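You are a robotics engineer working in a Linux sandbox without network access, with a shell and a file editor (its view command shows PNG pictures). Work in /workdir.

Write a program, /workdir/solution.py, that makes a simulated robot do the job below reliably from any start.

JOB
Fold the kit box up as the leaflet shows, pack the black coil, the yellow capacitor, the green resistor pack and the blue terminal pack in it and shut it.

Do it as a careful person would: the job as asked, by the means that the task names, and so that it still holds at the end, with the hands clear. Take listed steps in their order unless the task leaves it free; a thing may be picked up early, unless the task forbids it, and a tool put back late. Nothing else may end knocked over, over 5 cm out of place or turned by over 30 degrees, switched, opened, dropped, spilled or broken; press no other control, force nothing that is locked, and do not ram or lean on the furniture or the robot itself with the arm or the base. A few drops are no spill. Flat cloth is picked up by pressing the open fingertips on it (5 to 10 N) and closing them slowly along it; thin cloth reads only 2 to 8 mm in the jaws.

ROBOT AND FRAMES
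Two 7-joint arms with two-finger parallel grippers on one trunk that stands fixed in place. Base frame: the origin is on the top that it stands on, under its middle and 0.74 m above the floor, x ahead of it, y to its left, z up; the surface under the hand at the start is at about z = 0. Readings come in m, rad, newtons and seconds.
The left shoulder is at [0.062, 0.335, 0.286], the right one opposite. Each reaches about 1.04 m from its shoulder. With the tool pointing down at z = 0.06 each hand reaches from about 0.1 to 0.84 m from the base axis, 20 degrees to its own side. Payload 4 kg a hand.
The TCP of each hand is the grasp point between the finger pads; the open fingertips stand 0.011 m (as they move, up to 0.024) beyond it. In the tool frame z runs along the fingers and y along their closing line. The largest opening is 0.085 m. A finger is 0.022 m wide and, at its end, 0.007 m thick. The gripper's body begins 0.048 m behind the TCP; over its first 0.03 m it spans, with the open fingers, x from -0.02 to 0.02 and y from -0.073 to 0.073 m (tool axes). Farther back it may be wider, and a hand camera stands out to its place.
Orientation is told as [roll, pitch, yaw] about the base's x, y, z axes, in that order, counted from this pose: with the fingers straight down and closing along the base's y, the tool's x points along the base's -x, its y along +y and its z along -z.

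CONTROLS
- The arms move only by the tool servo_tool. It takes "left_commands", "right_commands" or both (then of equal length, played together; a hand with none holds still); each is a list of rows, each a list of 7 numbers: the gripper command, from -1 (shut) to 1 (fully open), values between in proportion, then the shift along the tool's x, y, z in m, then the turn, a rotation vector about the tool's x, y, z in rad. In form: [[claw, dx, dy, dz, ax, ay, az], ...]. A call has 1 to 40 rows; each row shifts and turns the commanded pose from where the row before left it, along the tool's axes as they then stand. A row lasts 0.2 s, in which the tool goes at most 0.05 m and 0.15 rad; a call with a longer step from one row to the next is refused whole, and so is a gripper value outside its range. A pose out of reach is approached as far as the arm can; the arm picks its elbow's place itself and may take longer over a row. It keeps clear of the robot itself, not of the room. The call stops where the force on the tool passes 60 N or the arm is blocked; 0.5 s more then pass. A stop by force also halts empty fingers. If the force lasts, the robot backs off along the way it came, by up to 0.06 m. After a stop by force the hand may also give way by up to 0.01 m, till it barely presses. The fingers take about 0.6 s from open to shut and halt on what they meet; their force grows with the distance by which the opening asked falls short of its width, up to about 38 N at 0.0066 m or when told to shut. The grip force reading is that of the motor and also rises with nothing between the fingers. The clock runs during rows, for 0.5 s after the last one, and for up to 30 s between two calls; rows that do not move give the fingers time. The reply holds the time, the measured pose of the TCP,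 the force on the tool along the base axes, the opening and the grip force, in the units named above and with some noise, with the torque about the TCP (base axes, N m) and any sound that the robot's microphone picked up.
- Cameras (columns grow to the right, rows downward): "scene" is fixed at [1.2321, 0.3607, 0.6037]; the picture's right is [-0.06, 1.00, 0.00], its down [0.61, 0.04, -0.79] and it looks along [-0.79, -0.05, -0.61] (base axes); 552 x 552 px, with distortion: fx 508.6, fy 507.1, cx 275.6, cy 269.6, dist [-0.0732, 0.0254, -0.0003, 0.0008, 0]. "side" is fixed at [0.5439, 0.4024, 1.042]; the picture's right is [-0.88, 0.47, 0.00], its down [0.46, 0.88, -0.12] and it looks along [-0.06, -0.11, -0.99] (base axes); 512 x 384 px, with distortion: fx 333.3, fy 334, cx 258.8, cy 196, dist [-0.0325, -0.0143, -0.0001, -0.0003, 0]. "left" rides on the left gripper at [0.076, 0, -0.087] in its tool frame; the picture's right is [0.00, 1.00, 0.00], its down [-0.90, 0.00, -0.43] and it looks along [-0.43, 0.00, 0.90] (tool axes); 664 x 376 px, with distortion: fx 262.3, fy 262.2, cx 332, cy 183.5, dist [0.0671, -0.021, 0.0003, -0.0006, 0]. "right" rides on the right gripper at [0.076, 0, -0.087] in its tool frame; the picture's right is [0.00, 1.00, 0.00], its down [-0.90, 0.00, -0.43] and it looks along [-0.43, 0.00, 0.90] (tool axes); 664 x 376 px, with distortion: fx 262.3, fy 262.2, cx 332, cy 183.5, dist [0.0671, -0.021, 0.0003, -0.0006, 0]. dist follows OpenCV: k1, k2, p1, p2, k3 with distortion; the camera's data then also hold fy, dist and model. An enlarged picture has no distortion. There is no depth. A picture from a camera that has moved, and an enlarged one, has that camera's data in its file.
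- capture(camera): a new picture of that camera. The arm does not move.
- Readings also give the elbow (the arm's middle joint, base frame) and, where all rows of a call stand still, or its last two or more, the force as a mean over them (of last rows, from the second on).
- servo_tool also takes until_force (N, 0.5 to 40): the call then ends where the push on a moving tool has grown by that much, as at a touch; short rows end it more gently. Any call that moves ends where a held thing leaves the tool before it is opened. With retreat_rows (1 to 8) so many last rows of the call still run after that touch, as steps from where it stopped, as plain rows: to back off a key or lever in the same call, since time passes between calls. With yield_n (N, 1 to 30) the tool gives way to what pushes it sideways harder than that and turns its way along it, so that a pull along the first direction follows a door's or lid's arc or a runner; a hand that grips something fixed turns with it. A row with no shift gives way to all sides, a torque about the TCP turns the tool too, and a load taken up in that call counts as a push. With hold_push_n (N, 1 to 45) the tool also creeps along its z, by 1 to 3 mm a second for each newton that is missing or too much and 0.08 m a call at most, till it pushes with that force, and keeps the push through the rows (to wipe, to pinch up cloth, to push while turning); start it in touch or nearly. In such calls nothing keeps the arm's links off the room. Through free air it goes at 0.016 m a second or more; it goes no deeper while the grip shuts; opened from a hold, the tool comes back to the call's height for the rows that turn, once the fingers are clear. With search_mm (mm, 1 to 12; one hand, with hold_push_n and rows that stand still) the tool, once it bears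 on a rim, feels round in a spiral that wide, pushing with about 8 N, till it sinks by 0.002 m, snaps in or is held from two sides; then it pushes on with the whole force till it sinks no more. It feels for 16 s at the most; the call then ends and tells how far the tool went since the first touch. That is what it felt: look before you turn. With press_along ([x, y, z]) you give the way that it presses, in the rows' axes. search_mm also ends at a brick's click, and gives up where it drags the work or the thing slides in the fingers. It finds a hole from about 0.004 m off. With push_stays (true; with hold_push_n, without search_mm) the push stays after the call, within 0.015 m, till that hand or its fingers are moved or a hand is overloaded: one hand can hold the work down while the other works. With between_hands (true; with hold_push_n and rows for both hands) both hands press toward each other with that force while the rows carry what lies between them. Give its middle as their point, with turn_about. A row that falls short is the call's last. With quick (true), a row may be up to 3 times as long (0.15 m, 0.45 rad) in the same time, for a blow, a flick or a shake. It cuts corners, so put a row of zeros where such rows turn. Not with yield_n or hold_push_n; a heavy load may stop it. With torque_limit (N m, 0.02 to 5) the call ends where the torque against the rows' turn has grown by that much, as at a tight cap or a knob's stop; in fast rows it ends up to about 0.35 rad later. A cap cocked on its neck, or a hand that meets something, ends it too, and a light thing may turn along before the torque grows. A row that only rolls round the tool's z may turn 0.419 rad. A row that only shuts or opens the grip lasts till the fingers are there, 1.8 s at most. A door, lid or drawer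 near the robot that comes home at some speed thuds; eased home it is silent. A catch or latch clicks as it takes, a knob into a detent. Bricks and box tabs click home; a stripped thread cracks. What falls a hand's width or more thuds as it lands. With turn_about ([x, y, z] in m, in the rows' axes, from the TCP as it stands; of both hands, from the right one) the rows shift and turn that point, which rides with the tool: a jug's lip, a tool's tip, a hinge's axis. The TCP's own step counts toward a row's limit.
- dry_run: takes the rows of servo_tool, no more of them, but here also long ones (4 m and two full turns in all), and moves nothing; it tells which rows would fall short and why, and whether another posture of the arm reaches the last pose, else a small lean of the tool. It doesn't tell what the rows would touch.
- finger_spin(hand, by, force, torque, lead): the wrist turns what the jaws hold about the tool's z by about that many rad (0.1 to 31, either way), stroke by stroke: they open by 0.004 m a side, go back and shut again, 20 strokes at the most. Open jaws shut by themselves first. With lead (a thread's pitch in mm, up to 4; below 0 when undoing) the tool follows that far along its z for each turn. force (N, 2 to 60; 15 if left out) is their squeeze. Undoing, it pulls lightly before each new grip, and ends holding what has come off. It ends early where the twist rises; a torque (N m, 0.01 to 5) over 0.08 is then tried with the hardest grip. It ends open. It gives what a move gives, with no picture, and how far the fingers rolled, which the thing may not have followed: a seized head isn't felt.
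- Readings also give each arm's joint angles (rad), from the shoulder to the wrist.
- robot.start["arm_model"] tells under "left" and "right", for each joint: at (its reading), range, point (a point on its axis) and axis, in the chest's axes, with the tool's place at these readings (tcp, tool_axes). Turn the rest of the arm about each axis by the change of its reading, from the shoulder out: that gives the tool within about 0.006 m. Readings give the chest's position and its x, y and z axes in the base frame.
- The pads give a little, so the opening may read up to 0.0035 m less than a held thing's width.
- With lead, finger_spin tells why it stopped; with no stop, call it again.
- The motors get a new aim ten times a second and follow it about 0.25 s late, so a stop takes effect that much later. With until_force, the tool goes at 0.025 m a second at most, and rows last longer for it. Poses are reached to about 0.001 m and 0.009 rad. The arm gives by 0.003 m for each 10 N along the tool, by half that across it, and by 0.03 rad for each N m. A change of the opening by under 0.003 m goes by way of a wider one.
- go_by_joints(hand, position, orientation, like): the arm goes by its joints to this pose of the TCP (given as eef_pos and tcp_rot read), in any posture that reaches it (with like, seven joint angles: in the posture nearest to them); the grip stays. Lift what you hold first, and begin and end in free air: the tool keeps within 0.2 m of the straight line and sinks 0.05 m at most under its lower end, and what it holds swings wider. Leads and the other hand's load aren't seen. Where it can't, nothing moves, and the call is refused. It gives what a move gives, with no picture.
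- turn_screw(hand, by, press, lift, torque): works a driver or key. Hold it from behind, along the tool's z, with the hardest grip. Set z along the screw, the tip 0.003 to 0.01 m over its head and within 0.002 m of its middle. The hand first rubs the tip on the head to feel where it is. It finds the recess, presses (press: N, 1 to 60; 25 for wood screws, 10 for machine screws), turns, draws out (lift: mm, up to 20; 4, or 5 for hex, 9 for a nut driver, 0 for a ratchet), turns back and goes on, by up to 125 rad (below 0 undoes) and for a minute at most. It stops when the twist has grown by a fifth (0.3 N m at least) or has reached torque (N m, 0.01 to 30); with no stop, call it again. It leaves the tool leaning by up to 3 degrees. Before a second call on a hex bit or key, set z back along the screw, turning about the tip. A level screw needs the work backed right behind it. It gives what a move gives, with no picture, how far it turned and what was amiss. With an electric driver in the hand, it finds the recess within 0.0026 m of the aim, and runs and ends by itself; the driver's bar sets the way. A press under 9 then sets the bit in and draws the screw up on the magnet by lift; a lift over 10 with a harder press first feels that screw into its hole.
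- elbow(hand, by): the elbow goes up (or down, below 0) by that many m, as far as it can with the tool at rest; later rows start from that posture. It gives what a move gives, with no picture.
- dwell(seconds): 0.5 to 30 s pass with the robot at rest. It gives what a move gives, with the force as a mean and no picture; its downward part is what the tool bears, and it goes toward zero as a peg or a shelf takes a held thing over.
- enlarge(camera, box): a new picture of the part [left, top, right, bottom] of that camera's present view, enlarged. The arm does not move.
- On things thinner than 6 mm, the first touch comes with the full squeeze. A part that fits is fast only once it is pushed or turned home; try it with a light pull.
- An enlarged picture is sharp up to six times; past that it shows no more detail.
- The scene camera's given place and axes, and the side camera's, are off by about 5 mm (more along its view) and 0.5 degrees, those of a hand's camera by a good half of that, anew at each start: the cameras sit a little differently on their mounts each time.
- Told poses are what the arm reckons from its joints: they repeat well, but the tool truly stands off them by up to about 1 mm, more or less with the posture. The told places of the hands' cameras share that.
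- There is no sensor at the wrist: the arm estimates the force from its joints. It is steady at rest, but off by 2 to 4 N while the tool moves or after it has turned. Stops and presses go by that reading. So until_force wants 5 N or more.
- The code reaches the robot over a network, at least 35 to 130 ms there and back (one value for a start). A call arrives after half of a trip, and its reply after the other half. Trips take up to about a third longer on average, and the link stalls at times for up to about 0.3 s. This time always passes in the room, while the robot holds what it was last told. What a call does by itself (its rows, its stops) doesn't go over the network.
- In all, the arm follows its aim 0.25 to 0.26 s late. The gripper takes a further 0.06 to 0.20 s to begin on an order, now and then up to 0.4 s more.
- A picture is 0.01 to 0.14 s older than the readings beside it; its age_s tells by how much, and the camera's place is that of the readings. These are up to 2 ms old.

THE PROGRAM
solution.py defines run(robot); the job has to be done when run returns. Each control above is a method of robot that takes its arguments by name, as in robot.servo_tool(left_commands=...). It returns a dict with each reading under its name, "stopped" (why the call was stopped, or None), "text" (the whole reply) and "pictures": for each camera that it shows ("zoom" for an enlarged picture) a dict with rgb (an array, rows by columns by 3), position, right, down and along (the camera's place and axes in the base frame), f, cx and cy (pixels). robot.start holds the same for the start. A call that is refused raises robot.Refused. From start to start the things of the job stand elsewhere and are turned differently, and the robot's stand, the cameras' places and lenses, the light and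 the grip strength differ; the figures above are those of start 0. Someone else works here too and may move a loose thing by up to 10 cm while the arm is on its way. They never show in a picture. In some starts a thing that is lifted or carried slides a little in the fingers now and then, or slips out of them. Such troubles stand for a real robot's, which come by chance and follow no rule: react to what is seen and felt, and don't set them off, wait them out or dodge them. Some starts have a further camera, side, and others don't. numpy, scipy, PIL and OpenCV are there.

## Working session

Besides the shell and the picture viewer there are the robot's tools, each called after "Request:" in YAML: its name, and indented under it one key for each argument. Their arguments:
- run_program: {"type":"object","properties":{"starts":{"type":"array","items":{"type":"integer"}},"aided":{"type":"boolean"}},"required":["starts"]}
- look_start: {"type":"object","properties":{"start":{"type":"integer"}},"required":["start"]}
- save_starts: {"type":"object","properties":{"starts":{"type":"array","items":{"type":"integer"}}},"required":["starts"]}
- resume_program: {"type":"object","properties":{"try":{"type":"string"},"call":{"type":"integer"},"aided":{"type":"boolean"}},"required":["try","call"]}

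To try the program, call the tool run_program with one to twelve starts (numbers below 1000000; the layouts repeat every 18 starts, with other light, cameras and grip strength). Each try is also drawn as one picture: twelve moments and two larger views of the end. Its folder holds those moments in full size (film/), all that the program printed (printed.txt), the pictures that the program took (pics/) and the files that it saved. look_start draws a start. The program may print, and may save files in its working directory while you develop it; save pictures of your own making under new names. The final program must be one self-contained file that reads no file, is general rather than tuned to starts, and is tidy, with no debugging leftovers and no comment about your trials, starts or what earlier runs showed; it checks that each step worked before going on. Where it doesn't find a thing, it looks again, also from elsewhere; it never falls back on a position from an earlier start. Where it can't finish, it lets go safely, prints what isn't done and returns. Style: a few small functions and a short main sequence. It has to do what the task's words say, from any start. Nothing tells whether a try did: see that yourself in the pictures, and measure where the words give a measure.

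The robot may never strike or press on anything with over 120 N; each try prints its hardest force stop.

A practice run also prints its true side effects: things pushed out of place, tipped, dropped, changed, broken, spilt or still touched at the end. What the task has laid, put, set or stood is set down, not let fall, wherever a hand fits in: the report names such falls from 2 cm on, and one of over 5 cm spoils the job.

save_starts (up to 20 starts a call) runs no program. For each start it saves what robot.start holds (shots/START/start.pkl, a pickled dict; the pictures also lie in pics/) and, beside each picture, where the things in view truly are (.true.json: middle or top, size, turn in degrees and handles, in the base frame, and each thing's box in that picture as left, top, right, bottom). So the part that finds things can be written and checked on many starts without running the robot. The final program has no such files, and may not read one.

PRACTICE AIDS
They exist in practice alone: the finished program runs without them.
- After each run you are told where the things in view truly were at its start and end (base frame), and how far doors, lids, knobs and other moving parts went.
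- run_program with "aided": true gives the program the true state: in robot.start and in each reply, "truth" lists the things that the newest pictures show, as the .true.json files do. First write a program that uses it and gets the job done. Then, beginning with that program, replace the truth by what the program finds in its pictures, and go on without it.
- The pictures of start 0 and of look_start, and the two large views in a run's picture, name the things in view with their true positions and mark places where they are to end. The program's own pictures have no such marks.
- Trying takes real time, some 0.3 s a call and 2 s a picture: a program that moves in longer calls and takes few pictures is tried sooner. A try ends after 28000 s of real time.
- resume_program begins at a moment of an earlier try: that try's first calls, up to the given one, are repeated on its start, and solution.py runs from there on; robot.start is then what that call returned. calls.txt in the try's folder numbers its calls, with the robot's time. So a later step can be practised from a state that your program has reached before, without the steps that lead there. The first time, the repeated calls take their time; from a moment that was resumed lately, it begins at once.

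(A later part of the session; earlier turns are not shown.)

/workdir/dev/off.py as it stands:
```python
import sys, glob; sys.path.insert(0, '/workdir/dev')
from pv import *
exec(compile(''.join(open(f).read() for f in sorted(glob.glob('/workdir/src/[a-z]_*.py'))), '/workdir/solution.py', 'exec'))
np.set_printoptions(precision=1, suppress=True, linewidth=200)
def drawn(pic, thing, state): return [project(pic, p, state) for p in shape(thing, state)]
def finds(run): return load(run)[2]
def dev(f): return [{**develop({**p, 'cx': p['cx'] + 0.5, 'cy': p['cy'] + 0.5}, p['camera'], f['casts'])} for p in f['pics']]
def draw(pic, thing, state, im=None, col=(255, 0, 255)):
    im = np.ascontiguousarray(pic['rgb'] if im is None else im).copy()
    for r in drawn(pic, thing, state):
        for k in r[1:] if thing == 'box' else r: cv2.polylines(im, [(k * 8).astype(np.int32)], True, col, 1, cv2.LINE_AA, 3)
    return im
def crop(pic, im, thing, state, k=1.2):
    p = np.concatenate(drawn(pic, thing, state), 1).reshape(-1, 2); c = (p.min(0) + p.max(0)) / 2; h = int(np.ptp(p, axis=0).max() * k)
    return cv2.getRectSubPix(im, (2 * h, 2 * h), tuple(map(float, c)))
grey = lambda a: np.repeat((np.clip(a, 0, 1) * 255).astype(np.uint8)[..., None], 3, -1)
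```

```bash
cd /workdir && cat src/d_table.py src/z_main.py
```

```text
# ---------------------------------------------------------------- room on the table

FLAT = np.concatenate([np.linspace(-0.3 * X, 0.06 * X, 10), *[points[0, ::5] for *_, points in PANELS.values()]])
EDGES = vec((0, 0.15, 0), (0, -0.15, 0))
SLID = np.r_[FLAT, 1.13 * EDGES]
FINGER_ROOM = vec((0.23, -0.02, 0), (0.23, 0.045, 0))
CAMERA_ROOM = vec(*[(u, s * v, 0) for s in HAND for u, v in ((-0.17, 0.16), (-0.06, 0.19), (0, 0.19), (0.06, 0.19), (0.17, 0.16))])
PRESSED = vec((0, 0.06, 0), (0, -0.06, 0), (0.06, 0.04, 0), (0.1, -0.05, 0))


def placed(poses, points):
    """Points of the box frame in the base frame, for many poses (x, y, yaw) at once."""
    c, s = cs(poses[..., 2, None, None])
    return poses[..., None, :] * (1, 1, 0) + c * points + s * np.cross(Z, points)


def lack(value, wanted):
    return np.maximum(wanted - value, 0)


def clearance(state, name, points):
    """How far points are from a part, along the table."""
    beyond = abs(lying(state[name]).local(points)) - vec(*PARTS[name]) / 2
    return length(np.maximum(beyond[..., :2], 0))


class Table:
    """Maps of how far each spot is from the table's edge and from what else stands on it."""

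    def __init__(self, rig, pics):
        self.rig = rig
        views = [sample(colour(pic, 'table') * (1 - pic['hidden']), project(pic, GROUND, rig.state), 0) for pic in pics]
        bare = ndimage.binary_opening(np.max(views, 0) > 0.5)
        ours = np.any([silhouette(looking_down(100 * Z), thing, rig.state) for thing in ('box', *PARTS)], 0)
        labels = ndimage.label(ndimage.binary_closing(bare | ours, iterations=4))[0]
        clear = labels == np.median(labels[ours])
        top = cv2.fillConvexPoly(np.uint8(clear & bare), cv2.convexHull(cv2.findNonZero(np.uint8(clear & bare))), 1) > 0
        odd = ndimage.binary_opening(top & ~clear, iterations=2)
        taken = ndimage.binary_propagation(odd & ndimage.binary_erosion(top, iterations=12), mask=odd)
        top &= taken | ~odd  # odd patches that only skirt the edge are floor
        for post in (Z, *rig.shoulder.values()):
            taken |= length((GROUND - post)[..., :2]) < 0.048
        self.maps = {name: (ndimage.distance_transform_edt(mask) - ndimage.distance_transform_edt(~mask)) * CELL
                     for name, mask in (('edge', top), ('things', ~taken))}
        self.goal = self.work_place()

    def room(self, name, points):
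        cells = np.clip(np.rint((points - CORNER) / CELL).astype(int), 0, CELLS - 1)
        return self.maps[name][cells[..., 0], cells[..., 1]].min(-1)

    def work_place(self):
        """The pose of the blank at which both hands reach all round it and have room."""
        poses = np.mgrid[0.26:0.56:0.01, -0.1:0.3:0.01, -40:13:2].reshape(3, -1).T
        left, right = (length((placed(poses, vec(*spots)) - self.rig.shoulder[hand])[..., :2]) for hand, spots in
                       (('left', [(-0.12, 0.125, 0)]), ('right', [(0.09, -0.05, 0), (0, -0.16, 0)])))
        low = np.r_[SLID, FINGER_ROOM]
        misfit = lack(self.room('things', placed(poses, low)), 0.015) + lack(self.room('edge', placed(poses, PRESSED)), 0.015)
        faults = (10 * misfit + lack(self.room('things', placed(poses, CAMERA_ROOM)), 0.02) + lack(poses[:, 2], -4) / 600
                  + lack(0.69, right.max(1)) + lack(np.c_[left, right].min(1), 0.275))
        in_way = sum(clearance(self.rig.state, name, placed(poses, low)).min(1) < 0.02 for name in PARTS)
        return poses[np.argmin(60 * faults + length((poses - (0.45, 0.16, -4)) / (0.2, 0.2, 30)) + 0.15 * in_way)]

    def route(self):
        """Poses along which the blank can slide to the goal, found by bending the straight way at random."""
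        start, goal, random, found = self.rig.state['box'], self.goal, np.random.default_rng(0), []
        blend = np.array([np.interp(np.linspace(0, 3, 25), range(4), knot) for knot in np.eye(4)]).T
        turn = wrap(goal[2] - start[2])
        for turn in [turn] + [turn - 360 * np.sign(turn)] * int(abs(turn) > 120):
            best = np.linspace(start, (*goal[:2], start[2] + turn), 4)
            for spread in 0.06 * 0.75 ** np.arange(9):
                knots = np.repeat(best[None], 80, 0)
                knots[1:, 1:3] += random.normal(size=(79, 2, 3)) * spread * (1, 1, 200)
                poses = blend @ knots
                swept = placed(poses, SLID)
                faults = lack(self.room('things', swept), 0.02) + lack(self.room('edge', placed(poses, np.r_[EDGES, PRESSED])), 0.01)
                cost = ((1 + 100 * faults[:, 1:]) * length(np.diff(swept, axis=1)).mean(2)).sum(1)
                best = knots[cost.argmin()]
            found.append((cost.min(), blend @ best))
        return min(found, key=lambda way: way[0])[1]

    def free_spot(self, name, keep_off, hand, reach):
        """The nearest spot for a part that is clear of the given points and of all else, and handy for an arm."""
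        spots, state = GROUND[::3, ::3].reshape(-1, 3), self.rig.state
        ways = np.linspace(spots, state[name] * (1, 1, 0), 10, axis=1)
        arm, across = length((spots - self.rig.shoulder[hand])[:, :2]), -SIDE[hand] * spots[:, 1]
        faults = (lack(self.room('edge', ways[:, :1]), 0.06) + lack(self.room('things', ways[:, :1]), 0.11)
                  + lack(self.room('things', ways), 0.1) + lack(KDTree(keep_off).query(spots)[0], 0.075)
                  + sum(lack(clearance(state, other, spots), 0.07) for other in PARTS if other != name)
                  + lack(arm, 0.28) + lack(reach, arm) + lack(spots[:, 0], 0.15) + lack(0.06, across) / 15)
        return spots[np.argmin(30 * faults + length(spots - ways[:, -1]))]


def slide(rig, poses):
    """Slide the flat blank as far along the poses as the arms can without crossing. A fingertip of each
    hand clamps it by its edges; where one finds no table beside the edge, they drag it from above."""
    strokes = [(k, poses[np.cumsum(k * cs(poses[:, 2])[0] < -0.2) == 0]) for k in HAND]
    k, poses = max(strokes, key=lambda stroke: len(stroke[1]))
    out = dict.fromkeys(HAND, 0.146)

    def at(pose, s, inward, z):
        finger = abs(heading(pose[2])) @ (0.007, 0.011, 0)
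        p = lying(pose).point(vec(0, k * s * (out[s] - inward + finger), z))
        return Frame().tips(p + 0.011 * X, upright(0, 0, 30 * ramp(p[0], 0.33, 0.12)), edge=0.011)

    def both(poses, inward, *heights):
        return {hand: [at(pose, s, inward, z) for pose in poses for z in heights] for s, hand in HAND.items()}

    for squeeze in (0.012, 0):
        rig.move(**both(poses[:1], 0, 0.08, 0.03))
        rig.move(touch=25, **both(poses[:1], 0, -0.005))
        heights = {s: rig.pose(hand)[0][2] - tip(0) for s, hand in HAND.items()}
        if max(heights.values()) > 0.008:
            raise Blocked('something is in the way of the fingers')
        if min(heights.values()) > -0.0028:
            break
        rig.move(**both(poses[:1], 0, 0.03))
        out = {s: 0.125 if z > -0.0028 else 0.07 for s, z in heights.items()}
    rig.move(**both(poses[:1], 0, -0.0007))
    rig.move(0.008, **both([poses[0], *poses[::3], poses[-1]], squeeze, -0.0007))
    rig.move(**both(poses[-1:], 0, 0, 0.002, 0.05))
    rig.state['box'] = vec(*poses[-1, :2], wrap(poses[-1, 2]))


def drag(rig, poses):
    """Draw the box along the poses by its left side wall."""
    def at(pose, z, opening):
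        return lying(pose).tips(vec(0, 0.088, z), upright(0), opening)

    first, last = poses[0], poses[-1]
    rig.move(left=[at(first, z, 0.045) for z in (0.09, 0.09, 0.03)] + [at(first, 0.03, 0)] * 5, right=[parked('right')])
    rig.go('left', [at(pose, 0.03, 0) for pose in poses[::3]] + [at(last, z, 0.045) for z in (0.03, 0.03, 0.03, 0.03, 0.09)])
    rig.state['box'] = last


def make_room(rig, table):
    """Bring the box to where it can be folded, first putting aside the parts that are in its way."""
    flat = rig.state['left_side'] < 30
    needed = SLID[SLID[:, 0] < 0.09] if rig.state['front'] > 60 else np.r_[SLID, FINGER_ROOM]
    near = 0.022 if flat else 0.08
    for _ in range(14):
        pics, outside = [rig.picture('scene')], [name for name in PARTS if not inside(rig, name)]
        for name in outside:
            find(rig, name, pics)
        there = length(placed(table.goal, needed) - placed(rig.state['box'], needed)).max() < near
        way = rig.state['box'][None] if there else table.route()
        swept = placed(way, needed).reshape(-1, 3)
        blocking = [name for name in outside if clearance(rig.state, name, swept).min() < (0.012 if there else 0.02)]
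        if blocking:
            attempt(rig, put_aside, table, blocking[0], swept, 0.82)
        elif there:
            return
        elif flat:
            attempt(rig, slide, way)
            near *= 1.2
        else:
            attempt(rig, drag, way)
        locate(rig)
    raise Unfinished('there is no room to work on the box')


# ---------------------------------------------------------------- handling the parts

def holding(spot, camera, lean, width, z, opening=0.0):
    """The waypoint at which the pads hold a part that is z above the spot."""
    p = spot * (1, 1, 0) + 0.007 * cs(lean)[1] * heading(camera) + (z + 0.006 + abs(lean) / 9000) * Z
    return (*Frame().tips(p, upright(camera, camera + 180, lean), width)[:2], opening)


def strain(rig, hand, waypoint):
    """How far a waypoint is outside what the arm does with ease, ahead of the trunk and clear of it."""
    arm, roll = rig.posture(hand, waypoint)
    trunk = length(np.linspace(rig.shoulder[hand], wrist(waypoint), 30)[:, :2]).min()
    return lack(0.71, arm) + lack(arm, 0.26) + lack(160, abs(roll)) / 500 + lack(trunk, 0.11) + lack(wrist(waypoint)[0], 0.08)


def best_grip(rig, table, name, hands=OTHER, least_lean=-30):
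    """The hand, camera heading, lean and width for taking a part, keeping the fingers off its neighbours."""
    state, (long, wide, _) = rig.state, PARTS[name]
    usual = 'left' if state[name][1] > -0.1 else 'right'

    def cost(grip):
        hand, camera, lean, width = grip
        waypoint = holding(state[name], *grip[1:], 0)
        fingers = lying((*state[name][:2], camera)).point(np.outer((1, -1), (width / 2 + 0.016) * Y))
        tight = sum(lack(clearance(state, other, fingers).min(), 0.018) for other in PARTS if other != name)
        tight += inside(rig, name) * lack(0.068, abs(rig.box.local(fingers)).max())
        body = Frame(*waypoint[:2]).point([(0, 0.07, -0.06), (0, -0.07, -0.06), (0.09, 0, -0.09), (0, 0, -0.15), (0, 0, -0.3)])
        faults = 3 * strain(rig, hand, waypoint) + tight + lack(table.room('things', body), 0.01) / 2
        return 3000 * faults + max(lean, -2 * lean) + 400 * width + abs(rig.posture(hand, waypoint)[1]) / 30 + 30 * (hand != usual)

    return min(((hand, state[name][2] + turn, lean, long if turn % 180 else wide) for hand in hands
                for turn in range(0, 360, 15 if long == wide else 90) for lean in (-25, -15, 0, 15, 25, 35, 45) if lean >= least_lean), key=cost)


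def take(rig, table, name, *limits):
    """Grip a part, after a last look from right above it. Returns the grip, or None if that failed."""
    for _ in range(4):
        hand, *grip = best_grip(rig, table, name, *limits)
        was, opening = rig.state[name], min(0.085, grip[2] + 0.022)
        rig.move(**{hand: [holding(was, *grip, z, opening) for z in (0.13, 0.075)], OTHER[hand]: [parked(OTHER[hand], was)]})
        if not find(rig, name, rig.views(name, [hand])):
            if not find(rig, name, look_round(rig, was)):
                return None
        elif length((rig.state[name] - was) / (1, 1, 1000)) < 0.015:
            break
    else:
        return None
    spot = rig.state[name]
    grip[0] += spot[2] - was[2]
    rig.go(hand, [holding(spot, *grip, z, opening) for z in (0.06, 0.045, 0.03, 0.015, 0.005, 0)]
           + [holding(spot, *grip, 0)] * 6)
    return (hand, *grip) if rig.opening(hand) > 0.012 else None


def carry(rig, name, grip, spot, camera):
    """Carry a gripped part low over the table, and round the shoulder, till it hangs above a spot.
    Returns the grip as it then is."""
    hand, first, lean, width = grip
    start = rig.state[name] * (1, 1, 0)
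    rolls = [rig.posture(hand, holding(p, c, lean, width, 0))[1] for p, c in ((start, first), (spot, camera))]
    turn = rolls[1] - rolls[0] + wrap(camera - first - rolls[1] + rolls[0])
    shares = np.linspace(0, 1, 2 + int(length(spot - start) / 0.04))
    places = start + np.outer(shares, spot - start)
    for place, share in zip(places[1:-1], shares[1:]):
        arm = (wrist(holding(place, first + turn * share, lean, width, 0)) - rig.shoulder[hand]) * (1, 1, 0)
        place += arm / length(arm) * lack(length(arm), 0.26)
    heights = np.interp(abs(rig.box.local(places))[:, :2].max(1), (0.16, 0.2), (0.075 if rig.state['front'] else 0.032, 0.032))
    rig.go(hand, [holding(p, first + turn * k, lean, width, z) for p, k, z in zip(places, shares, heights)])
    rig.state[name] = vec(*spot[:2], rig.state[name][2] + turn)
    if rig.opening(hand) < 0.012:
        raise Blocked(f'the {name} slipped out')
    return hand, camera, lean, width


def set_down(rig, grip, spot):
    hand, *grip = grip
    rig.go(hand, [holding(spot, *grip, spot[2])], touch=12)
    rig.go(hand, [holding(spot, *grip, spot[2] + z, rig.opening(hand) + 0.008) for z in (0, 0, 0, 0, 0.02, 0.13)])


def put_aside(rig, table, name, keep_off, reach):
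    hand = best_grip(rig, table, name)[0]
    spot = table.free_spot(name, keep_off, hand, reach)
    arm = (spot - rig.shoulder[hand])[:2]
    grip = take(rig, table, name, [hand], min(45, (length(arm) - 0.7) * 200))
    if grip:
        camera = min(bearing(arm) + np.arange(-150, 151, 15),
                     key=lambda c: strain(rig, hand, holding(spot, c, *grip[2:], 0)) + abs(wrap(c - grip[1])) / 20000)
        set_down(rig, carry(rig, name, grip, spot, camera), spot)
    rise(rig)




# ---------------------------------------------------------------- the job

def fold(rig, table, action, angles, *arguments):
    """Do one step of the leaflet, and again if its creases do not then stand at about the given angles."""
    for _ in range(3):
        make_room(rig, table)
        attempt(rig, action, *arguments)
        short = locate(rig, **angles)
        if not short:
            return
    raise Unfinished('these creases are not folded: ' + ', '.join(short))


def not_packed(rig):
    """The parts that are not seen in their corners from right above the tray."""
    rig.move(left=[rig.box.tips(0.2 * Z, upright(0), 0.085)], right=[parked('right')])
    pics = [rig.picture('scene'), rig.picture('left')]
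    return [name for name, corner in CORNERS.items()
            if not find(rig, name, pics) or length((rig.box.point(corner) - rig.state[name])[:2]) > 0.022]


def pack_all(rig, table):
    missing = list(PARTS)
    for _ in range(16):
        attempt(rig, pack, table, missing[0])
        locate(rig)
        missing = not_packed(rig)
        if not missing:
            return hover(rig)
    raise Unfinished('these parts are not in the box: ' + ', '.join(missing))


STEPS = {
    'raise the left side': (fold, raise_side, dict(left_side=74, left_front_ear=-11, left_back_ear=-11), 1),
    'raise the right side': (fold, raise_side, dict(right_side=74, right_front_ear=-11, right_back_ear=-11), -1),
    'turn the left ears in': (fold, turn_ears_in, dict(left_side=68, left_front_ear=84, left_back_ear=84), 1),
    'turn the right ears in': (fold, turn_ears_in, dict(right_side=68, right_front_ear=84, right_back_ear=84), -1),
    'lock the front wall': (fold, make_front, dict(left_side=89, right_side=89, front=90, top=82, inner=98)),
    'crease the lid': (fold, crease_lid, dict(back=32, lid=14, left_wing=52, right_wing=52, flap=42)),
    'pack the parts': (pack_all,),
    'shut the box': (fold, shut, dict(back=90, lid=90, left_wing=88, right_wing=88, flap=88)),
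}


def run(robot):
    rig, to_do = Rig(robot), list(STEPS)
    try:
        table = survey(rig)
        hover(rig)
        locate(rig)
        for name, (step, *arguments) in STEPS.items():
            step(rig, table, *arguments)
            to_do.remove(name)
    except (Unfinished, Blocked, robot.Refused) as reason:
        print(f'Stopped: {reason}. Not done: {", ".join(to_do)}.')
        with contextlib.suppress(Blocked, robot.Refused):
            let_go(rig)
```

```bash
cd /workdir && cat src/e_fold.py; cat dev/mk2.sh
```

```text
# ---------------------------------------------------------------- folding the tray
# Card springs back by about half, so every crease is first bent well past where it is to stand.

def pin(box, s, heights, opening=0.05):
    """Open fingertips over one half of the base; heights below zero press it on the table."""
    return [box.tips(vec(0, s * 0.045, z), upright(s * 90, s * 90, 13), opening, edge=0.008) for z in heights]


def pinned(rig, s, work, start):
    """One hand holds the base down while the one on side s, setting out from start, does the work."""
    rig.move(**{HAND[-s]: pin(rig.box, -s, (0.08, 0.04, 0.012, 0.007, 0.005, 0.002, -0.004, -0.011)), HAND[s]: [start]})
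    held = rig.box
    locate(rig)
    if length(rig.box.origin - held.origin) > 0.012:
        raise Blocked('the box has moved')
    work(rig, s)
    rig.go(HAND[-s], pin(held, -s, (0, 0.01, 0.08), 0.06))


def nail(box, outward, along=0.0, lean=0):
    """Shut fingers with their narrow side to the box: a waypoint for (distance from the middle, height)."""
    return lambda out, z: box.tips(out * heading(outward) + along * heading(outward + 90) + z * Z,
                                   upright(outward, outward, lean), edge=-0.011)


def arc(at, crease, radius, angles):
    return [at(crease + radius * cs(a)[0], 0.0003 + radius * cs(a)[1]) for a in angles]


def hook(rig, hand, outward, along, crease, edge):
    """Press on the cut edge of a flat panel and lever it up, so that the fingers can then get under it."""
    at = nail(rig.box, outward, along)
    rig.go(hand, [at(edge + 0.008, z) for z in (0.085, 0.05, 0.012, 0.003, 0, -0.0005)]
           + [at(edge + d, -0.0005) for d in (0.004, -0.001, -0.006, -0.006)])
    felt = rig.box.local(Frame(*rig.pose(hand)[:2]).point(vec(-0.011, 0, tip(0)))) @ heading(outward) - edge
    rig.state['box'] = rig.state['box'] + np.clip(felt, -0.003, 0.003) * heading(rig.state['box'][2] + outward)
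    at, radius = nail(rig.box, outward, along), edge - crease - 0.009
    rig.go(hand, arc(at, crease, radius, (-1, -1, 3, 8, 14, 21, 28, 36, 44, 52, 60)) + arc(at, crease, radius + 0.012, [58])
           + [at(edge + 0.006, 0.055), at(edge + 0.008, 0.02), at(edge + 0.008, 0.003)])


def bend_side(rig, s):
    hook(rig, HAND[s], s * 90, 0, 0.0864, 0.1378)
    at = nail(rig.box, s * 90)
    rig.go(HAND[s], arc(at, 0.0864, 0.046, [4]) + arc(at, 0.0864, 0.04, range(15, 136, 15))
           + arc(at, 0.0864, 0.042, (148, 158, 160, 160, 160, 160, 140, 120, 100, 80)) + [at(0.098, 0.08)])


def raise_side(rig, s):
    pinned(rig, s, bend_side, nail(rig.box, s * 90)(0.146, 0.12))


def bend_ears(rig, s):
    def at(end, deg, z=0.019):
        c, n = cs(deg)
        off = 0.0015 + 0.008 * abs(n) + 0.011 * abs(c)
        return rig.box.tips(vec(end * (0.088 + 0.038 * c + off * n), s * (0.0905 - 0.038 * n + off * c), z), upright(s * 90))

    for end in (-1, 1):
        sweep = (-45, -30, *range(0, 141, 20), 155, 165, 168, 168, 168, 168, 150, 120, 95, 70)
        rig.go(HAND[s], [at(end, -45, 0.085), at(end, -45, 0.075), *[at(end, a) for a in sweep], at(end, 65, 0.085)])


def turn_ears_in(rig, s):
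    pinned(rig, s, bend_ears, rig.box.tips(vec(-0.1, s * 0.125, 0.12), upright(s * 90)))


def on_side_wall(box, s, *ways):
    """Waypoints astride a side wall, each given in mm as (distance from the middle, height, opening)."""
    return [box.tips(vec(-30, s * v, z) / 1000, upright(0), opening / 1000) for v, z, opening in ways]


def raise_front(rig):
    """The right hand holds its side wall upright. The left nudges the other side wall in, raises the
    front wall against the ears and rolls the inner wall over them, and stays on it."""
    box, nudge = rig.box, nail(rig.box, 90, -0.04)
    rig.move(right=on_side_wall(box, -1, (96, 70, 40), (96, 25, 40), (86.4, 25, 20), *[(86.4, 25, 0)] * 6,
                                (86.4, 19, 0), (86.4, 14, 0)), left=[nudge(0.115, 0.08)])
    rig.go('left', [nudge(v, 0.035) for v in (0.115, 0.1, 0.088, 0.088, 0.11)] + [nudge(0.11, 0.085), nail(box, 0)(0.2, 0.13)])
    rig.state['right_side'] = 90
    locate(rig)
    hook(rig, 'left', 0, -0.015, 0.146, 0.198)
    at = nail(rig.box, 0, 0.04, 10)
    rig.go('left', [at(0.21, 0.008), at(0.203, 0.006), at(0.196, 0.006)]
           + arc(lambda u, z: at(u, z - 0.011), 0.0893, 0.104, (12, 17, 24, 32, 42, 54, 66, 78, 90, 100, 100, 100)))
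    rig.go('left', [at(u / 1000, z / 1000) for u, z in ((80, 80), (87, 72), (85, 72), (79, 72), (71, 69), (66, 64), (63, 58),
                                                        (63, 58), (62, 52), (62, 52), (61, 47), (61, 47), (60, 43), (60, 43))])


def roll_inner_wall(rig):
    """The right hand takes over astride the front wall and wipes the inner wall down. The left holds
    its side wall upright meanwhile, so that its ear does not jam under the inner wall."""
    box, at = rig.box, nail(rig.box, 0, 0.04, 10)

    def astride(*ways):
        return [box.tips(vec(u, -52, z) / 1000, rot(Y, tilt) @ upright(-90, -90, lean), opening / 1000, X)
                for u, z, opening, tilt, lean in ways]

    rig.go('right', on_side_wall(box, -1, (86.4, 24, 0), *[(86.4, 25, 42)] * 3, (90, 85, 42))
           + [box.tips(vec(0, -0.1, 0.09), upright(-90, -90, 20), 0.055)]
           + astride((110, 75, 55, 10, 20), *[(110, 58, 55, 10, 20)] * 3, (109, 44, 55, 10, 20), (102, 45, 48, 10, 20),
                     *[(96, 46, 42, 10, 20)] * 2))
    rig.go('left', [at(0.066, 0.06), at(0.07, 0.075), nail(box, 0, 0.11, 10)(0.075, 0.1)]
           + on_side_wall(box, 1, (88, 80, 40), (88, 70, 40), (88, 25, 40), (86.4, 25, 20), *[(86.4, 25, 0)] * 5))
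    rig.go('right', astride(*[(96, 50, 42, 10, 20)] * 3, (97, 42, 42, 10, 14), (97, 37, 38, 6, 8), (101, 31, 38, 2, 2),
                            (98, 26, 34, 0, 0), (99, 22, 34, 0, 0), (95, 17, 30, 0, 0), (95, 12, 30, 0, 0), (96, 6, 30, 0, 0)))
    rig.go('left', on_side_wall(box, 1, *[(86.4, 25, 40)] * 4, (86.4, 90, 40)))


def lock_tabs(rig):
    """Pinch the inner wall home, with both hands if one is too weak. The right hand then holds it there
    lightly while the left presses on it till its tabs click in."""
    def wall(hand, *ways):
        turn = upright(-90) if hand == 'right' else upright(90, 90, 12)
        rig.go(hand, [rig.box.tips(vec(u, SIDE[hand] * 51, z) / 1000, turn, opening / 1000)
                      for u, z, opening, rows in ways for _ in range(rows)])

    rig.go('left', [rig.box.tips(vec(0.088, 0.09, 0.1), upright(90, 90, 12))])
    for depth in (43, 40, 38, 38):
        wall('right', (83, 6, 20, 2), (86, 6, 12, 2), (88, 6, 0, 5))
        if rig.opening('right') > 0.0105:
            wall('left', (88, 70, 38, 4), (88, 8, 38, 1), (88, 8, 0, 8), (88, 8, 30, 4), (88, 70, 30, 1))
        if rig.opening('right') < 0.0105:
            wall('right', (88, 6, 9, 2))
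            wall('left', (87, 70, 0, 4), (87, 58, 0, 1), (87, 52, 0, 1), (87, depth, 0, 2))
            wall('left', (87, 70, 0, 1))
        if rig.clicks:
            return wall('right', (88, 7, 30, 4), (88, 80, 30, 1))
        wall('right', (81, 6, 29, 4))
    raise Unfinished('the tabs of the inner wall did not click in')


def make_front(rig):
    rig.clicks = 0
    raise_front(rig)
    roll_inner_wall(rig)
    lock_tabs(rig)


# ---------------------------------------------------------------- the back wall, wings and flap

def on_front_wall(box, z=0.022, opening=0.0):
    return box.tips(vec(0.088, -0.02, z), upright(-90, -90, 25), opening)


def tip_tray(rig):
    """The right hand tips the tray forward by its front wall, which lifts the lid off the table."""
    box = rig.box
    rig.move(right=[on_front_wall(box, z, 0.04) for z in (0.07, 0.07, 0.022)] + [on_front_wall(box)] * 5,
             left=[box.tips(vec(-0.05, 0.2, 0.2), upright(0, 90, 30), 0.06)])
    rig.move(right=[on_front_wall(box.pitched(a)) for a in (4, 9, 15, 21, 24)],
             left=[box.pitched(24).tips(vec(-0.21, 0.18, -0.005), axes(X, -Y), 0.06)])
    locate(rig, pitch=24)
    if rig.state['pitch'] < 15:
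        raise Blocked('the tray did not tip')


def crease_back(rig):
    """Gripping the lid through its wing, bend the lid's crease a little and stand the back wall up."""
    tray = rig.box.pitched(rig.state['pitch'])

    def at(back, lid, v=0.06, opening=0.0):
        return tray.folded(back=back, lid=lid).tips(vec(-0.21, v, 0.0015), axes(X, -Y), opening)

    rig.go('left', [at(-2, -2, 0.063, 0.06)] + [at(-2, -2)] * 5)
    for bends in (((0, 15), (0, 30), (0, 45)), ((12, 40), (24, 35), (36, 30), (48, 27), (60, 25), (70, 25), (80, 25), (88, 25), (94, 20))):
        rig.go('left', [at(*bend) for bend in bends])
    rig.go('left', [at(80, 20), at(66, 18), at(52, 16), *[at(41, 15)] * 2, *[at(41, 15, 0.06, 0.05)] * 4, at(41, 15, 0.16, 0.05)])
    locate(rig, back=40, lid=14)


def crease_wings_and_flap(rig):
    lid = rig.box.pitched(rig.state['pitch']).folded(back=rig.state['back'], lid=rig.state['lid'])

    def wing(s, deg, u=-0.272, opening=0.002):
        return lid.folded(**{HAND[s] + '_wing': deg}).tips(vec(u, s * 0.112, 0.0015), axes(s * Y, X), opening)

    def flap(deg, v=0.054, opening=0.002):
        return lid.folded(flap=deg).tips(vec(-0.347, v, 0.0015), rot(Z, 18) @ axes(X, -Y), opening)

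    rig.go('left', [lid.tips(vec(-0.3, 0.16, 0), rot(Z, 18) @ axes(X, -Y), 0.05)])
    for s in (-1, 1):
        rig.go('left', [lid.tips(vec(-0.39, 0.06, 0), axes(Z, X), 0.06), wing(s, 0, -0.38, 0.06), wing(s, 0, opening=0.06)] + [wing(s, 0)] * 5)
        rig.go('left', [wing(s, a) for a in (*range(15, 91, 15), 100, 110, 110, 95, 80, 65, 50)]
               + [wing(s, 50, opening=0.025)] * 4 + [wing(s, 50, -0.38, 0.025)])
    rig.go('left', [flap(0, 0.145, 0.06), flap(0, opening=0.06)] + [flap(0)] * 5)
    rig.go('left', [flap(a) for a in (15, 30, 45, 60, 75, 92, 92, 92, 75, 58, 42)] + [flap(42, opening=0.025)] * 4 + [flap(42, 0.15, 0.025)])


def set_tray_down(rig):
    box = rig.box
    rig.move(right=[on_front_wall(box.pitched(a)) for a in (18, 12, 6, 2, 0, 0)] + [on_front_wall(box, z, 0.04) for z in (0.022,) * 4 + (0.1,)],
             left=[box.tips(vec(-0.05, 0.2, 0.27), upright(0))])
    rig.state['pitch'] = 0


def crease_lid(rig):
    try:
        tip_tray(rig)
        crease_back(rig)
        crease_wings_and_flap(rig)
    except Blocked:
        rig.go('left', [(wrist(rig.aim['left'], back), rig.aim['left'][1], 0.04) for back in (0, 0, 0, 0.1)])
        raise
    finally:
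        set_tray_down(rig)


# ---------------------------------------------------------------- packing and shutting

CORNERS = dict(zip(PARTS, (0.056 * heading(135), 0.056 * heading(-45), 0.048 * heading(-135), 0.048 * heading(45))))


def pack(rig, table, name):
    """Put a part in its own corner of the tray, by way of a nearer spot if it lies far off."""
    hand, _, lean, _ = best_grip(rig, table, name)
    if not 0 <= lean <= 15:
        return put_aside(rig, table, name, rig.box.point(np.r_[FLAT[FLAT[:, 0] < 0.13], CAMERA_ROOM[CAMERA_ROOM[:, 0] < 0.1]]), 0.68)
    grip, corner = take(rig, table, name, [hand], 0), CORNERS[name]
    if grip:
        for _ in range(3):
            spot = rig.box.point(corner + 0.003 * Z)
            grip = carry(rig, name, grip, spot, rig.state['box'][2] + wrap(bearing(corner), 180))
            locate(rig, [hand])
            if length(rig.box.point(corner) - spot) < 0.007:
                break
        set_down(rig, grip, spot)
    rise(rig)


def on_wing(box, s, back, lid, out=0.0, off=0.0):
    """Fingers astride a wing's crease: one rests on the lid, the other folds the wing in."""
    turn = rot(X, s * 30) @ rot(Y, np.clip(170 - back - lid, 0, 45)) @ axes(-X, Z)
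    return box.folded(back=back, lid=lid).tips(vec(-0.275, s * (0.032 + out), -off), turn, 0.045, -s * Y, 0.011)


def tuck_wings(rig):
    """Push the lid up from behind, then bring it down with both wings held in."""
    box = rig.box

    def behind(back, lid, up=0.0):
        panel = Frame().folded(back=back, lid=lid)
        p = panel.point(vec(-0.316, -0.025, 0)) - 0.015 * Z if back + lid < 90 else panel.point(vec(-0.301, -0.025, 0))
        return box.tips(p + up * Z, upright(0, -90, np.clip(back + lid - 60, 0, 50) / 2), edge=0.011)

    rig.move(right=[box.tips(vec(-0.15, -0.15, 0.27), upright(0)), behind(24, 11, 0.14), behind(24, 11)], left=[on_wing(box, 1, 86, 32, 0.1, 0.03)])
    rig.go('right', [behind(*w) for w in ((32, 14), (42, 17), (52, 21), (62, 25), (70, 28), (78, 30), (86, 32))])
    rig.go('left', [on_wing(box, 1, 86, 32, 0.033, off) for off in (0.03, 0)])
    rig.go('right', [behind(74, 29)] + [on_wing(box, -1, 86, 32, 0.033, off) for off in (0.03, 0)])
    for bends in (((86, 32, 0.018), (86, 32, 0.009), (86, 32)), ((88, 39), (89, 46), (90, 53), (90, 57), (90, 61), (90, 65), (90, 70))):
        rig.move(0.01, **{hand: [on_wing(box, s, *bend) for bend in bends] for s, hand in HAND.items()})
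    rig.move(**{hand: [on_wing(box, s, 90, 70, 0.017)] for s, hand in HAND.items()})


def tuck_flap(rig):
    """With one hand always on the lid, the right backs the box while the left folds the flap in and shuts the lid."""
    box = rig.box

    def backing(off=0.0, u=-0.217):
        return box.folded(back=90, lid=70).tips(vec(u, -0.02, -off), rot(Y, -10) @ axes(Y, Z), 0.08, -X)

    def on_flap(lid, out=0.0, off=0.0, opening=0.045, tilt=30):
        return box.folded(back=90, lid=lid).tips(vec(-0.259 - out, 0, -off), rot(Y, tilt) @ axes(Y, Z), opening, X)

    rig.go('right', [on_wing(box, -1, 90, 70, 0.017, 0.045), backing(0.06, -0.195), backing(0, -0.195), backing()])
    rig.go('left', [on_wing(box, 1, 90, 70, 0.017, 0.045), on_flap(70, 0.049, 0.05), on_flap(70, 0.049)])
    rig.go('left', [on_flap(70, out) for out in (0.036, 0.027, 0.018, 0.009, 0)])
    rig.go('left', [on_flap(lid) for lid in (72, 74, 76, 78, 80, 81)])
    rig.go('left', [on_flap(81, 0.012, 0, 0.06)] * 3 + [on_flap(81, 0.018, 0, 0.075, tilt) for tilt in (30, 30, 20, 10)])
    rig.go('left', [on_flap(lid, 0.018, 0, 0.075, 5) for lid in (84, 87, 89, 91, 91)])
    rig.move(left=[on_flap(91, 0.018, 0.02, 0.075, 5), on_flap(91, 0.04, 0.06, 0.075, 5)], right=[backing(0.01, -0.2), backing(0.06, -0.17)])


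def shut(rig):
    tuck_wings(rig)
    tuck_flap(rig)


#!/bin/bash
# usage: [R="try call"] [FINAL=1] mk2.sh
cd /workdir/src
( cat [a-z]_*.py; if [ -z "$FINAL" ]; then if [ -n "$R" ]; then set -- $R; echo "RESUME = ('$1', $2)"; else echo "RESUME = None"; fi; cat ../dev/wrap2.py; fi ) > /workdir/solution.py; python3 -m py_compile /workdir/solution.py; date
```

```bash
cd /workdir && cat src/b_vision.py; ls runs | tail -8
```

```text
# ---------------------------------------------------------------- vision

def project(pic, points, state):
    """Pixels of points, allowing for how the camera really sits on its mount."""
    d = (points - pic['position']) @ np.array([pic['right'], pic['down'], pic['along']]).T
    mount = state.get(pic.get('camera'), np.zeros(6))
    d = d @ cv2.Rodrigues(mount[3:])[0] + mount[:3]
    xy = d[..., :2] / np.maximum(d[..., 2:], 0.02)
    k1, k2 = pic.get('dist', (0, 0))[:2]
    r2 = np.minimum((xy ** 2).sum(-1, keepdims=True), 2.5)
    return xy * (1 + r2 * (k1 + r2 * k2)) * (pic['f'], pic.get('fy', pic['f'])) + (pic['cx'], pic['cy'])


def sample(image, pixels, outside=np.nan):
    return ndimage.map_coordinates(image, [pixels[..., 1], pixels[..., 0]], order=1, cval=outside)


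def blur(image, sigma):
    return cv2.GaussianBlur(image.astype(np.float32), (0, 0), sigma)


def ramp(value, zero, one):
    return np.clip((value - zero) / (one - zero), 0, 1)


def develop(pic, camera, casts):
    """Add log colours relative to the table's, which is the coldest large surface in view."""
    r, g, b = cv2.split(np.log(blur(pic['rgb'], 0.8) + 8))
    lit, warm = (g > np.log(70)) & (g < np.log(240)), r - b
    if camera not in casts:
        table = lit & (abs(warm - np.percentile(warm[lit], 8)) < 0.05)
        casts[camera] = np.median((r - g)[table]), np.median((g - b)[table])
    red, green = casts[camera]
    level = np.median(np.r_[g[lit & (abs(warm - red - green) < 0.03)], np.full(2000, np.log(145))])
    return {**pic, 'cx': pic['cx'] - 0.5, 'cy': pic['cy'] - 0.5, 'camera': camera, 'size': g.shape,
            'tones': (r - g - red, g - b - green, g - level)}


def colour(pic, thing):
    """How much each pixel looks like the thing, from 0 to 1. The coil is known by its winding and its label."""
    if thing in pic:
        return pic[thing]
    red, green, light = pic['tones']
    centimetre = 0.01 * pic['f'] / pic['position'][2]
    if thing == 'table':
        like = (abs(blur(red + green, 1.5)) < 0.06) & (light > -1.2) & (light < 0.3) & (pic['rgb'][..., 1] < 232)
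    elif thing == 'box':
        like = ramp(green + red / 2, 0.05, 0.29) * ramp(green, 0.6, 0.45) * ramp(red, -0.15, -0.05)
    elif thing == 'black coil':
        grey = ramp(blur(abs(red) + abs(green), centimetre / 4), 0.3, 0.2)
        alone = ramp(blur(grey * ramp(light, 0.25, 0.4), 3 * centimetre), 0.22, 0.12)
        spot = light - ndimage.grey_opening(light, int(1.6 * centimetre))
        label = grey * alone * ramp(spot, 0.1, 0.35) * ramp(light + spot / 2, 0.05, 0.4)
        like = np.maximum(label, ramp(red - 0.6 * green, 0.04, 0.1) * ramp(red, 0.15, 0.3))
    else:
        like = {'yellow capacitor': ramp(green - red, 0.27, 0.58) * ramp(red, -0.15, -0.08),
                'green resistor pack': ramp(red, -0.05, -0.3) * ramp(green, 0.03, 0.1),
                'blue terminal pack': ramp(green, -0.1, -0.3) * ramp(red, -0.05, -0.15)}[thing]
        near = ndimage.distance_transform_edt(blur(like, 1) < 0.4) < 4 * centimetre
        like = np.maximum(like, near * ramp(light, 0.2, 0.4) * ramp(green, 0.2, 0.15) / 2)
    pic[thing] = like.astype(np.float32)
    return pic[thing]


def silhouette(pic, thing, state):
    """The pixels that should have the thing's colour. The coil's second piece, its flange, covers the first."""
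    mask = np.zeros(pic['size'], np.float32)
    for n, points in enumerate(shape(thing, state)):
        hull = cv2.convexHull((project(pic, points, state).reshape(-1, 2) * 8).astype(np.int32))
        cv2.fillConvexPoly(mask, hull, int((thing, n) != ('black coil', 1)), shift=3)
    return mask


def hidden(pic, arms):
    """The pixels that the arms, given as chains of points, may cover."""
    mask = np.zeros(pic['size'], np.uint8)
    for point in arms:
        depth = (point - pic['position']) @ pic['along']
        if depth > 0.1:
            cv2.circle(mask, project(pic, point, {}).astype(int).tolist(), int(0.06 * pic['f'] / depth), 1, -1)
    return mask


def looking_down(position):
    """The camera at a given place whose picture is the grid of table maps."""
    cy, cx, f = (position - CORNER) / CELL
    return {'position': position, 'right': Y, 'down': X, 'along': -Z, 'f': f, 'cx': cx, 'cy': cy, 'size': (CELLS, CELLS)}


def search(pics, thing, state, yaws, region):
    """The pose in a region of the table at which the thing's silhouette matches the pictures best."""
    maps = [sample(colour(pic, thing) * (1 - 0.6 * pic['hidden']), project(pic, GROUND, state), 0) for pic in pics]
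    spectra = [fft.rfft2(image - blur(image, 5)) for image in maps]
    cell = tuple(((state[thing] - CORNER)[:2] / CELL).astype(int))
    found = []
    for yaw in yaws:
        guess = {**state, thing: GROUND[cell] + yaw * Z}
        masks = [silhouette(looking_down(pic['position']), thing, guess) for pic in pics]
        match = fft.irfft2(sum(spectrum * fft.rfft2(mask).conj() for spectrum, mask in zip(spectra, masks)))
        match = np.roll(match, cell, (0, 1))[region]
        found.append((match.max(), *GROUND[region][match.argmax(), :2], yaw))
    return vec(*max(found)[1:])


def gauge(pics, state, crease):
    """The angle of a crease whose silhouette matches best; the expected one where the pictures don't tell."""
    contrasts = [(colour(pic, 'box') - blur(colour(pic, 'box'), 6)) / 2.4 for pic in pics]

    def match(deg):
        masks = [silhouette(pic, 'box', {**state, crease: deg}) for pic in pics]
        return sum(map(np.vdot, contrasts, masks)) - 4 * np.sqrt(abs(deg - state[crease]))

    return max(np.arange(state[crease], min(state[crease], 0) - 4, -4), key=match)


def outline(pic, thing, state, reach):
    """For each rim point: its outward normal in the picture (in metres a pixel, zero if it is not on
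    the outline) and the place along that normal at which the thing's colour ends (NaN if unseen)."""
    rims = [project(pic, points, state) for points in shape(thing, state)]
    at = np.concatenate(rims, 1)
    normal = np.concatenate([np.roll(r, 1, 1) - np.roll(r, -1, 1) for r in rims], 1)[..., ::-1] * (1, -1)
    normal /= length(normal)[..., None] + 1e-9
    mask = silhouette(pic, thing, state)
    normal *= np.nan_to_num(np.trunc(1.1 * (sample(mask, at - 2 * normal) - sample(mask, at + 2 * normal))))[..., None]
    pixel = (np.concatenate(shape(thing, state), 1) - pic['position']) @ pic['along'] / pic['f']
    on = normal.any(-1) & (pixel * pic['f'] > 0.05) & (sample(pic['hidden'], at, 1) == 0)
    steps = np.linspace(-1, 1, 41)
    line = at[on, None] + normal[on, None] * (steps * reach / pixel[on, None])[..., None]
    drop = np.nan_to_num(sum(np.sign(k) * sample(colour(pic, thing), line - k * normal[on, None]) for k in (-3, -1, 1, 3)))
    best = (drop * (1 - 0.3 * steps ** 2)).argmax(1)
    normal *= (on * pixel)[..., None]
    edge = np.full(on.shape, np.nan)
    edge[on] = np.where((drop.max(1) > 0.45) & (best % 40 > 0), (line[range(len(best)), best] * normal[on]).sum(-1), np.nan)
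    return normal, edge


def fit(pics, thing, state, slack, reaches=(0.02, 0.012, 0.006, 0.005)):
    """Move the entries of the state named in slack till the thing's outline lies on its edges in the
    pictures. Returns the new state and the share of the outline that each picture bears out."""
    cuts = np.cumsum([np.size(s) for s in slack.values()])

    def moved(x):
        return {**state, **{k: state[k] + s * part.squeeze() for (k, s), part in zip(slack.items(), np.split(x, cuts))}}

    def misses(x):
        now = moved(x)
        points = np.concatenate(shape(thing, now), 1)
        return np.concatenate([((project(pic, points, now) * normal).sum(-1) - edge)[np.isfinite(edge)]
                               for pic, (normal, edge) in zip(pics, seen)])

    x, unit = np.zeros(cuts[-1]), np.eye(cuts[-1])
    for reach in reaches:
        seen = [outline(pic, thing, moved(x), reach) for pic in pics]
        miss = left = misses(x)
        slope = np.array([misses(x + 0.01 * e) - miss for e in unit]) / 0.01
        for _ in range(8):
            weighted = slope / (1 + (4 * left / reach) ** 2) ** 2 / 0.003 ** 2
            step = -np.linalg.solve(weighted @ slope.T + unit, weighted @ miss + x)
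            left = miss + step @ slope
        x = x + step
    hits = np.split(abs(left) < 0.0025, np.cumsum([np.isfinite(edge).sum() for _, edge in seen]))
    return moved(x), [hit.sum() / (8 + normal.any(-1).sum()) for hit, (normal, _) in zip(hits, seen)]


047_start68
047_start89
048_start125
048_start208
048_start216
048_start86
049_start212
049_start86
```

```bash
cd /workdir && cat tmp/c9.py; python3 tmp/c9.py 049_86 049_212; grep -E "slide|STOP|see" runs/049_start86/log.txt | cut -c1-220 | head -50
```

```text
import sys; sys.path.insert(0,'/workdir/dev')
from off import *
import off, types
np.set_printoptions(precision=3, suppress=True)
ims=[]
for run in sys.argv[1:]:
    F=finds(run); s,rec,_=load(run)
    f=[f for f in F if f['thing']=='blue terminal pack'][0]
    st={**f['now']}
    rig=types.SimpleNamespace(state=st,shoulder={hand: np.add(s['chest position'], s['arm_model'][hand]['point'][1]) for hand in OTHER})
    P=dev(f); t=Table(rig,P); print(run,len(P),t.goal,rig.shoulder['left'])
    im=np.dstack([(t.maps['edge']>0)*120,(t.maps['things']>0)*120,silhouette(looking_down(100*Z),'box',st)*100+silhouette(looking_down(100*Z),'box',{**st,'box':t.goal})*150+sum(silhouette(looking_down(100*Z),n,st) for n in PARTS)*100]).astype(np.uint8)
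    o=np.nanmedian([np.dstack([sample(np.where(p['hidden'],np.nan,p['rgb'][...,k]),project(p,GROUND,st)) for k in range(3)]) for p in P],0)
    ims.append(np.vstack([cv2.resize(i[40:230,60:260],None,fx=2,fy=2) for i in (im,np.nan_to_num(o).astype(np.uint8))]))
cv2.imwrite('tmp/a.png',np.hstack(ims)[...,::-1])
049_86 5 [  0.31   0.01 -36.  ] [0.063 0.334 0.286]
049_212 5 [  0.31   0.01 -36.  ] [0.062 0.335 0.286]
[1]    see box [9; 97] err -8.6 2.2 -0.2  
[11]    see box [91 90 88 87 96] err 0.3 -0.5 0.2  
[12]    see box [91 89 89 87 96 94] err 0.5 -0.8 0.2  
[12]    see black [0 0 0 0 0; 0 82 0 0 57] err 3.5 4.4 0.0 
[12]    see yello [0 0 0 0 0; 0 41 43 0 45] err 4.4 -1.4 0.7 
[12]    see green [0 0 0 0 0; 0 50 18 0 83] err 2.2 2.4 0.3 
[12]    see blue [0 0 0 0 0; 72 51 81 67 78] err 1.4 0.4 -0.3 
[26]    see box [92 88 88] err 0.6 -0.8 0.3  
[27]    see black [0; 32] err 3.5 4.4 0.0 LOST
[27]    see yello [18; 33] err 3.2 5.1 41.1 
[27]    see green [83] err 2.3 2.5 -0.1 
[27]    see blue [0; 0] err 1.4 0.4 -0.3 LOST
[30]    see black [42 19; 10 80] err -2.0 0.0 0.0 
[39]    see box [92 88 89] err 0.6 -0.9 0.3  
[40]    see black [83] err 1.7 5.6 0.0 
[40]    see yello [53; 53] err 2.8 5.3 42.3 
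[40]    see green [83] err 2.1 2.3 -0.0 
[40]    see blue [0; 0] err 1.4 0.4 -0.3 LOST
[43]    see green [31 85] err -1.6 -0.2 0.3 
[52]    see box [91 89 84] err 0.7 -0.8 0.3  
[53]    see black [82] err 1.5 5.9 -0.0 
[53]    see yello [0; 0] err 2.8 5.3 42.3 LOST
[53]    see green [85] err 1.7 5.5 -0.5 
[53]    see blue [0; 0] err 1.4 0.4 -0.3 LOST
[56]    see blue [48 81] err -1.6 3.1 -0.4 
[65]    see box [93 88 88] err 0.8 -0.8 0.3  
[66]    see black [84] err 1.7 5.7 -0.0 
[66]    see yello [45; 26] err 4.4 5.9 46.4 
[66]    see green [85] err 1.8 5.4 -0.0 
[66]    see blue [79] err 1.8 6.3 -1.4 
[67] 139s slide:16 L0 F1,-1,0 R0 F-0,1,1 | 
[68] 141s slide:17 L0 F-0,-0,14 R0 F-0,-2,9 | 
[69] 142s slide:25 L0 F-0,0,2 R0 F2,0,2 | 
[70] 148s slide:26 L0 F2,3,8 R0 F0,-4,6 | box(216,-23,2 y-90 t0)
[71] 150s slide:27 L0 F-2,-2,-2 R0 F0,-0,-1 | box(210,-26,2 y-91 t0)
[75]    see box [9 7 9; 92 86 78] err 0.5 -0.4 0.1  
[76]    see black [86] err 1.4 5.9 -0.0 
[76]    see yello [35; 63] err 5.6 -0.7 2.1 
[76]    see green [85] err 1.9 5.6 -0.9 
[76]    see blue [77] err 1.9 6.7 -1.0 
[77] 159s slide:16 L0 F0,-1,1 R0 F1,-1,-1 STOP stopped in row 15 (right hand): the arm was blocked (arm near the robot's body); the comma | 
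[87]    see box [91 90 85 81 97] err 0.6 -0.2 0.1  
[91]    see box [93 87 82] err 0.8 -0.1 0.1  
[92]    see black [84] err 1.7 5.8 0.0 
[92]    see yello [0; 0] err 5.6 -0.7 2.1 LOST
[92]    see green [85] err 1.8 5.4 -0.4 
[92]    see blue [80] err 2.1 6.8 -1.1 
[93] 181s slide:16 L0 F-2,-0,2 R0 F-0,0,-1 STOP stopped in row 15 (right hand): the arm was blocked (arm near the robot's body); the comma | 
[103]    see box [91 90 84 81 97] err 0.7 -0.3 0.1  
[107]    see box [93 87 80] err 0.7 -0.1 0.1  /workdir/tmp/c9.py:13: RuntimeWarning: All-NaN slice encountered
  o=np.nanmedian([np.dstack([sample(np.where(p['hidden'],np.nan,p['rgb'][...,k]),project(p,GROUND,st)) for k in range(3)]) for p in P],0)
```

View /workdir/tmp/a.png

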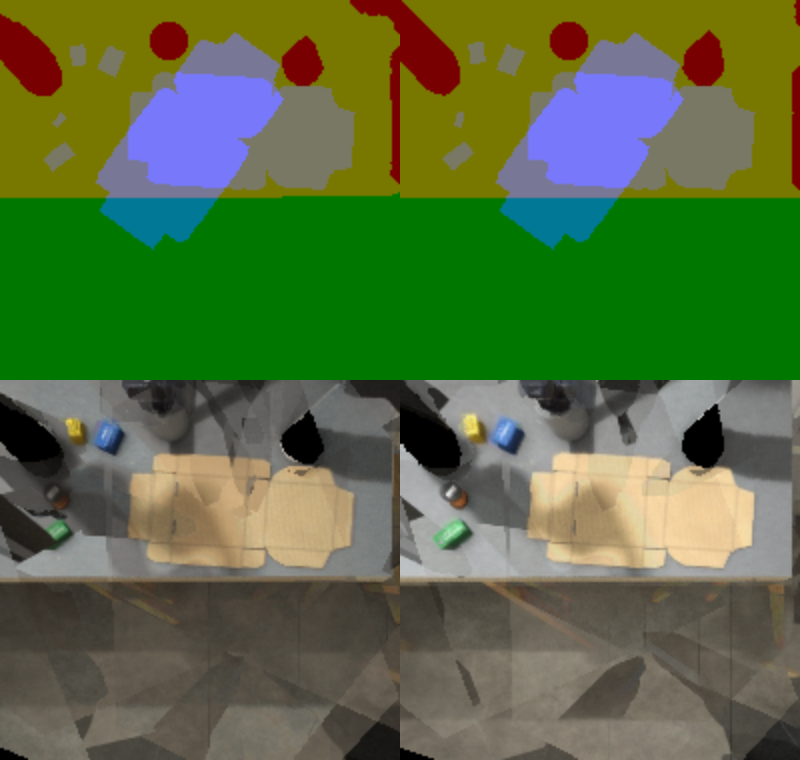

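Request:
look_start:
  start: 86

```text
time: 0.0
left_eef_pos: [0.374, -0.0403, 0.2613]
left_tcp_rot: [0.002, 0.002, 0.002]
left_contact_force: [0.0, 0.0, 0.0]
left_ft_torque: [0.0, 0.0, 0.0]
left_opening: 0.0853
left_gripper_force: 0.1
left_joint angles: [0.658, 0.483, -0.33, 1.403, 0.157, 1.283, 2.142]
left_elbow: [0.2171, 0.216, 0.6589]
right_eef_pos: [0.4632, -0.5902, 0.2337]
right_tcp_rot: [0.0, -0.002, 0.0]
right_contact_force: [0.0, 0.0, 0.0]
right_ft_torque: [0.0, 0.0, 0.0]
right_opening: 0.0853
right_gripper_force: 0.1
right_joint angles: [-0.281, 0.482, 0.457, 1.508, -0.223, 1.203, -2.368]
right_elbow: [0.2481, -0.3911, 0.6571]
chest position: [0.0001, 0.0, 0.2857]
chest axes: [[1.0, 0.0, 0.0], [0.0, 1.0, 0.0], [0.0, 0.0, 1.0]]
pictures: runs/050_start86/pics/000_scene.png, runs/050_start86/pics/000_right.png, runs/050_start86/pics/000_left.png, runs/050_start86/pics/000_side.png
```

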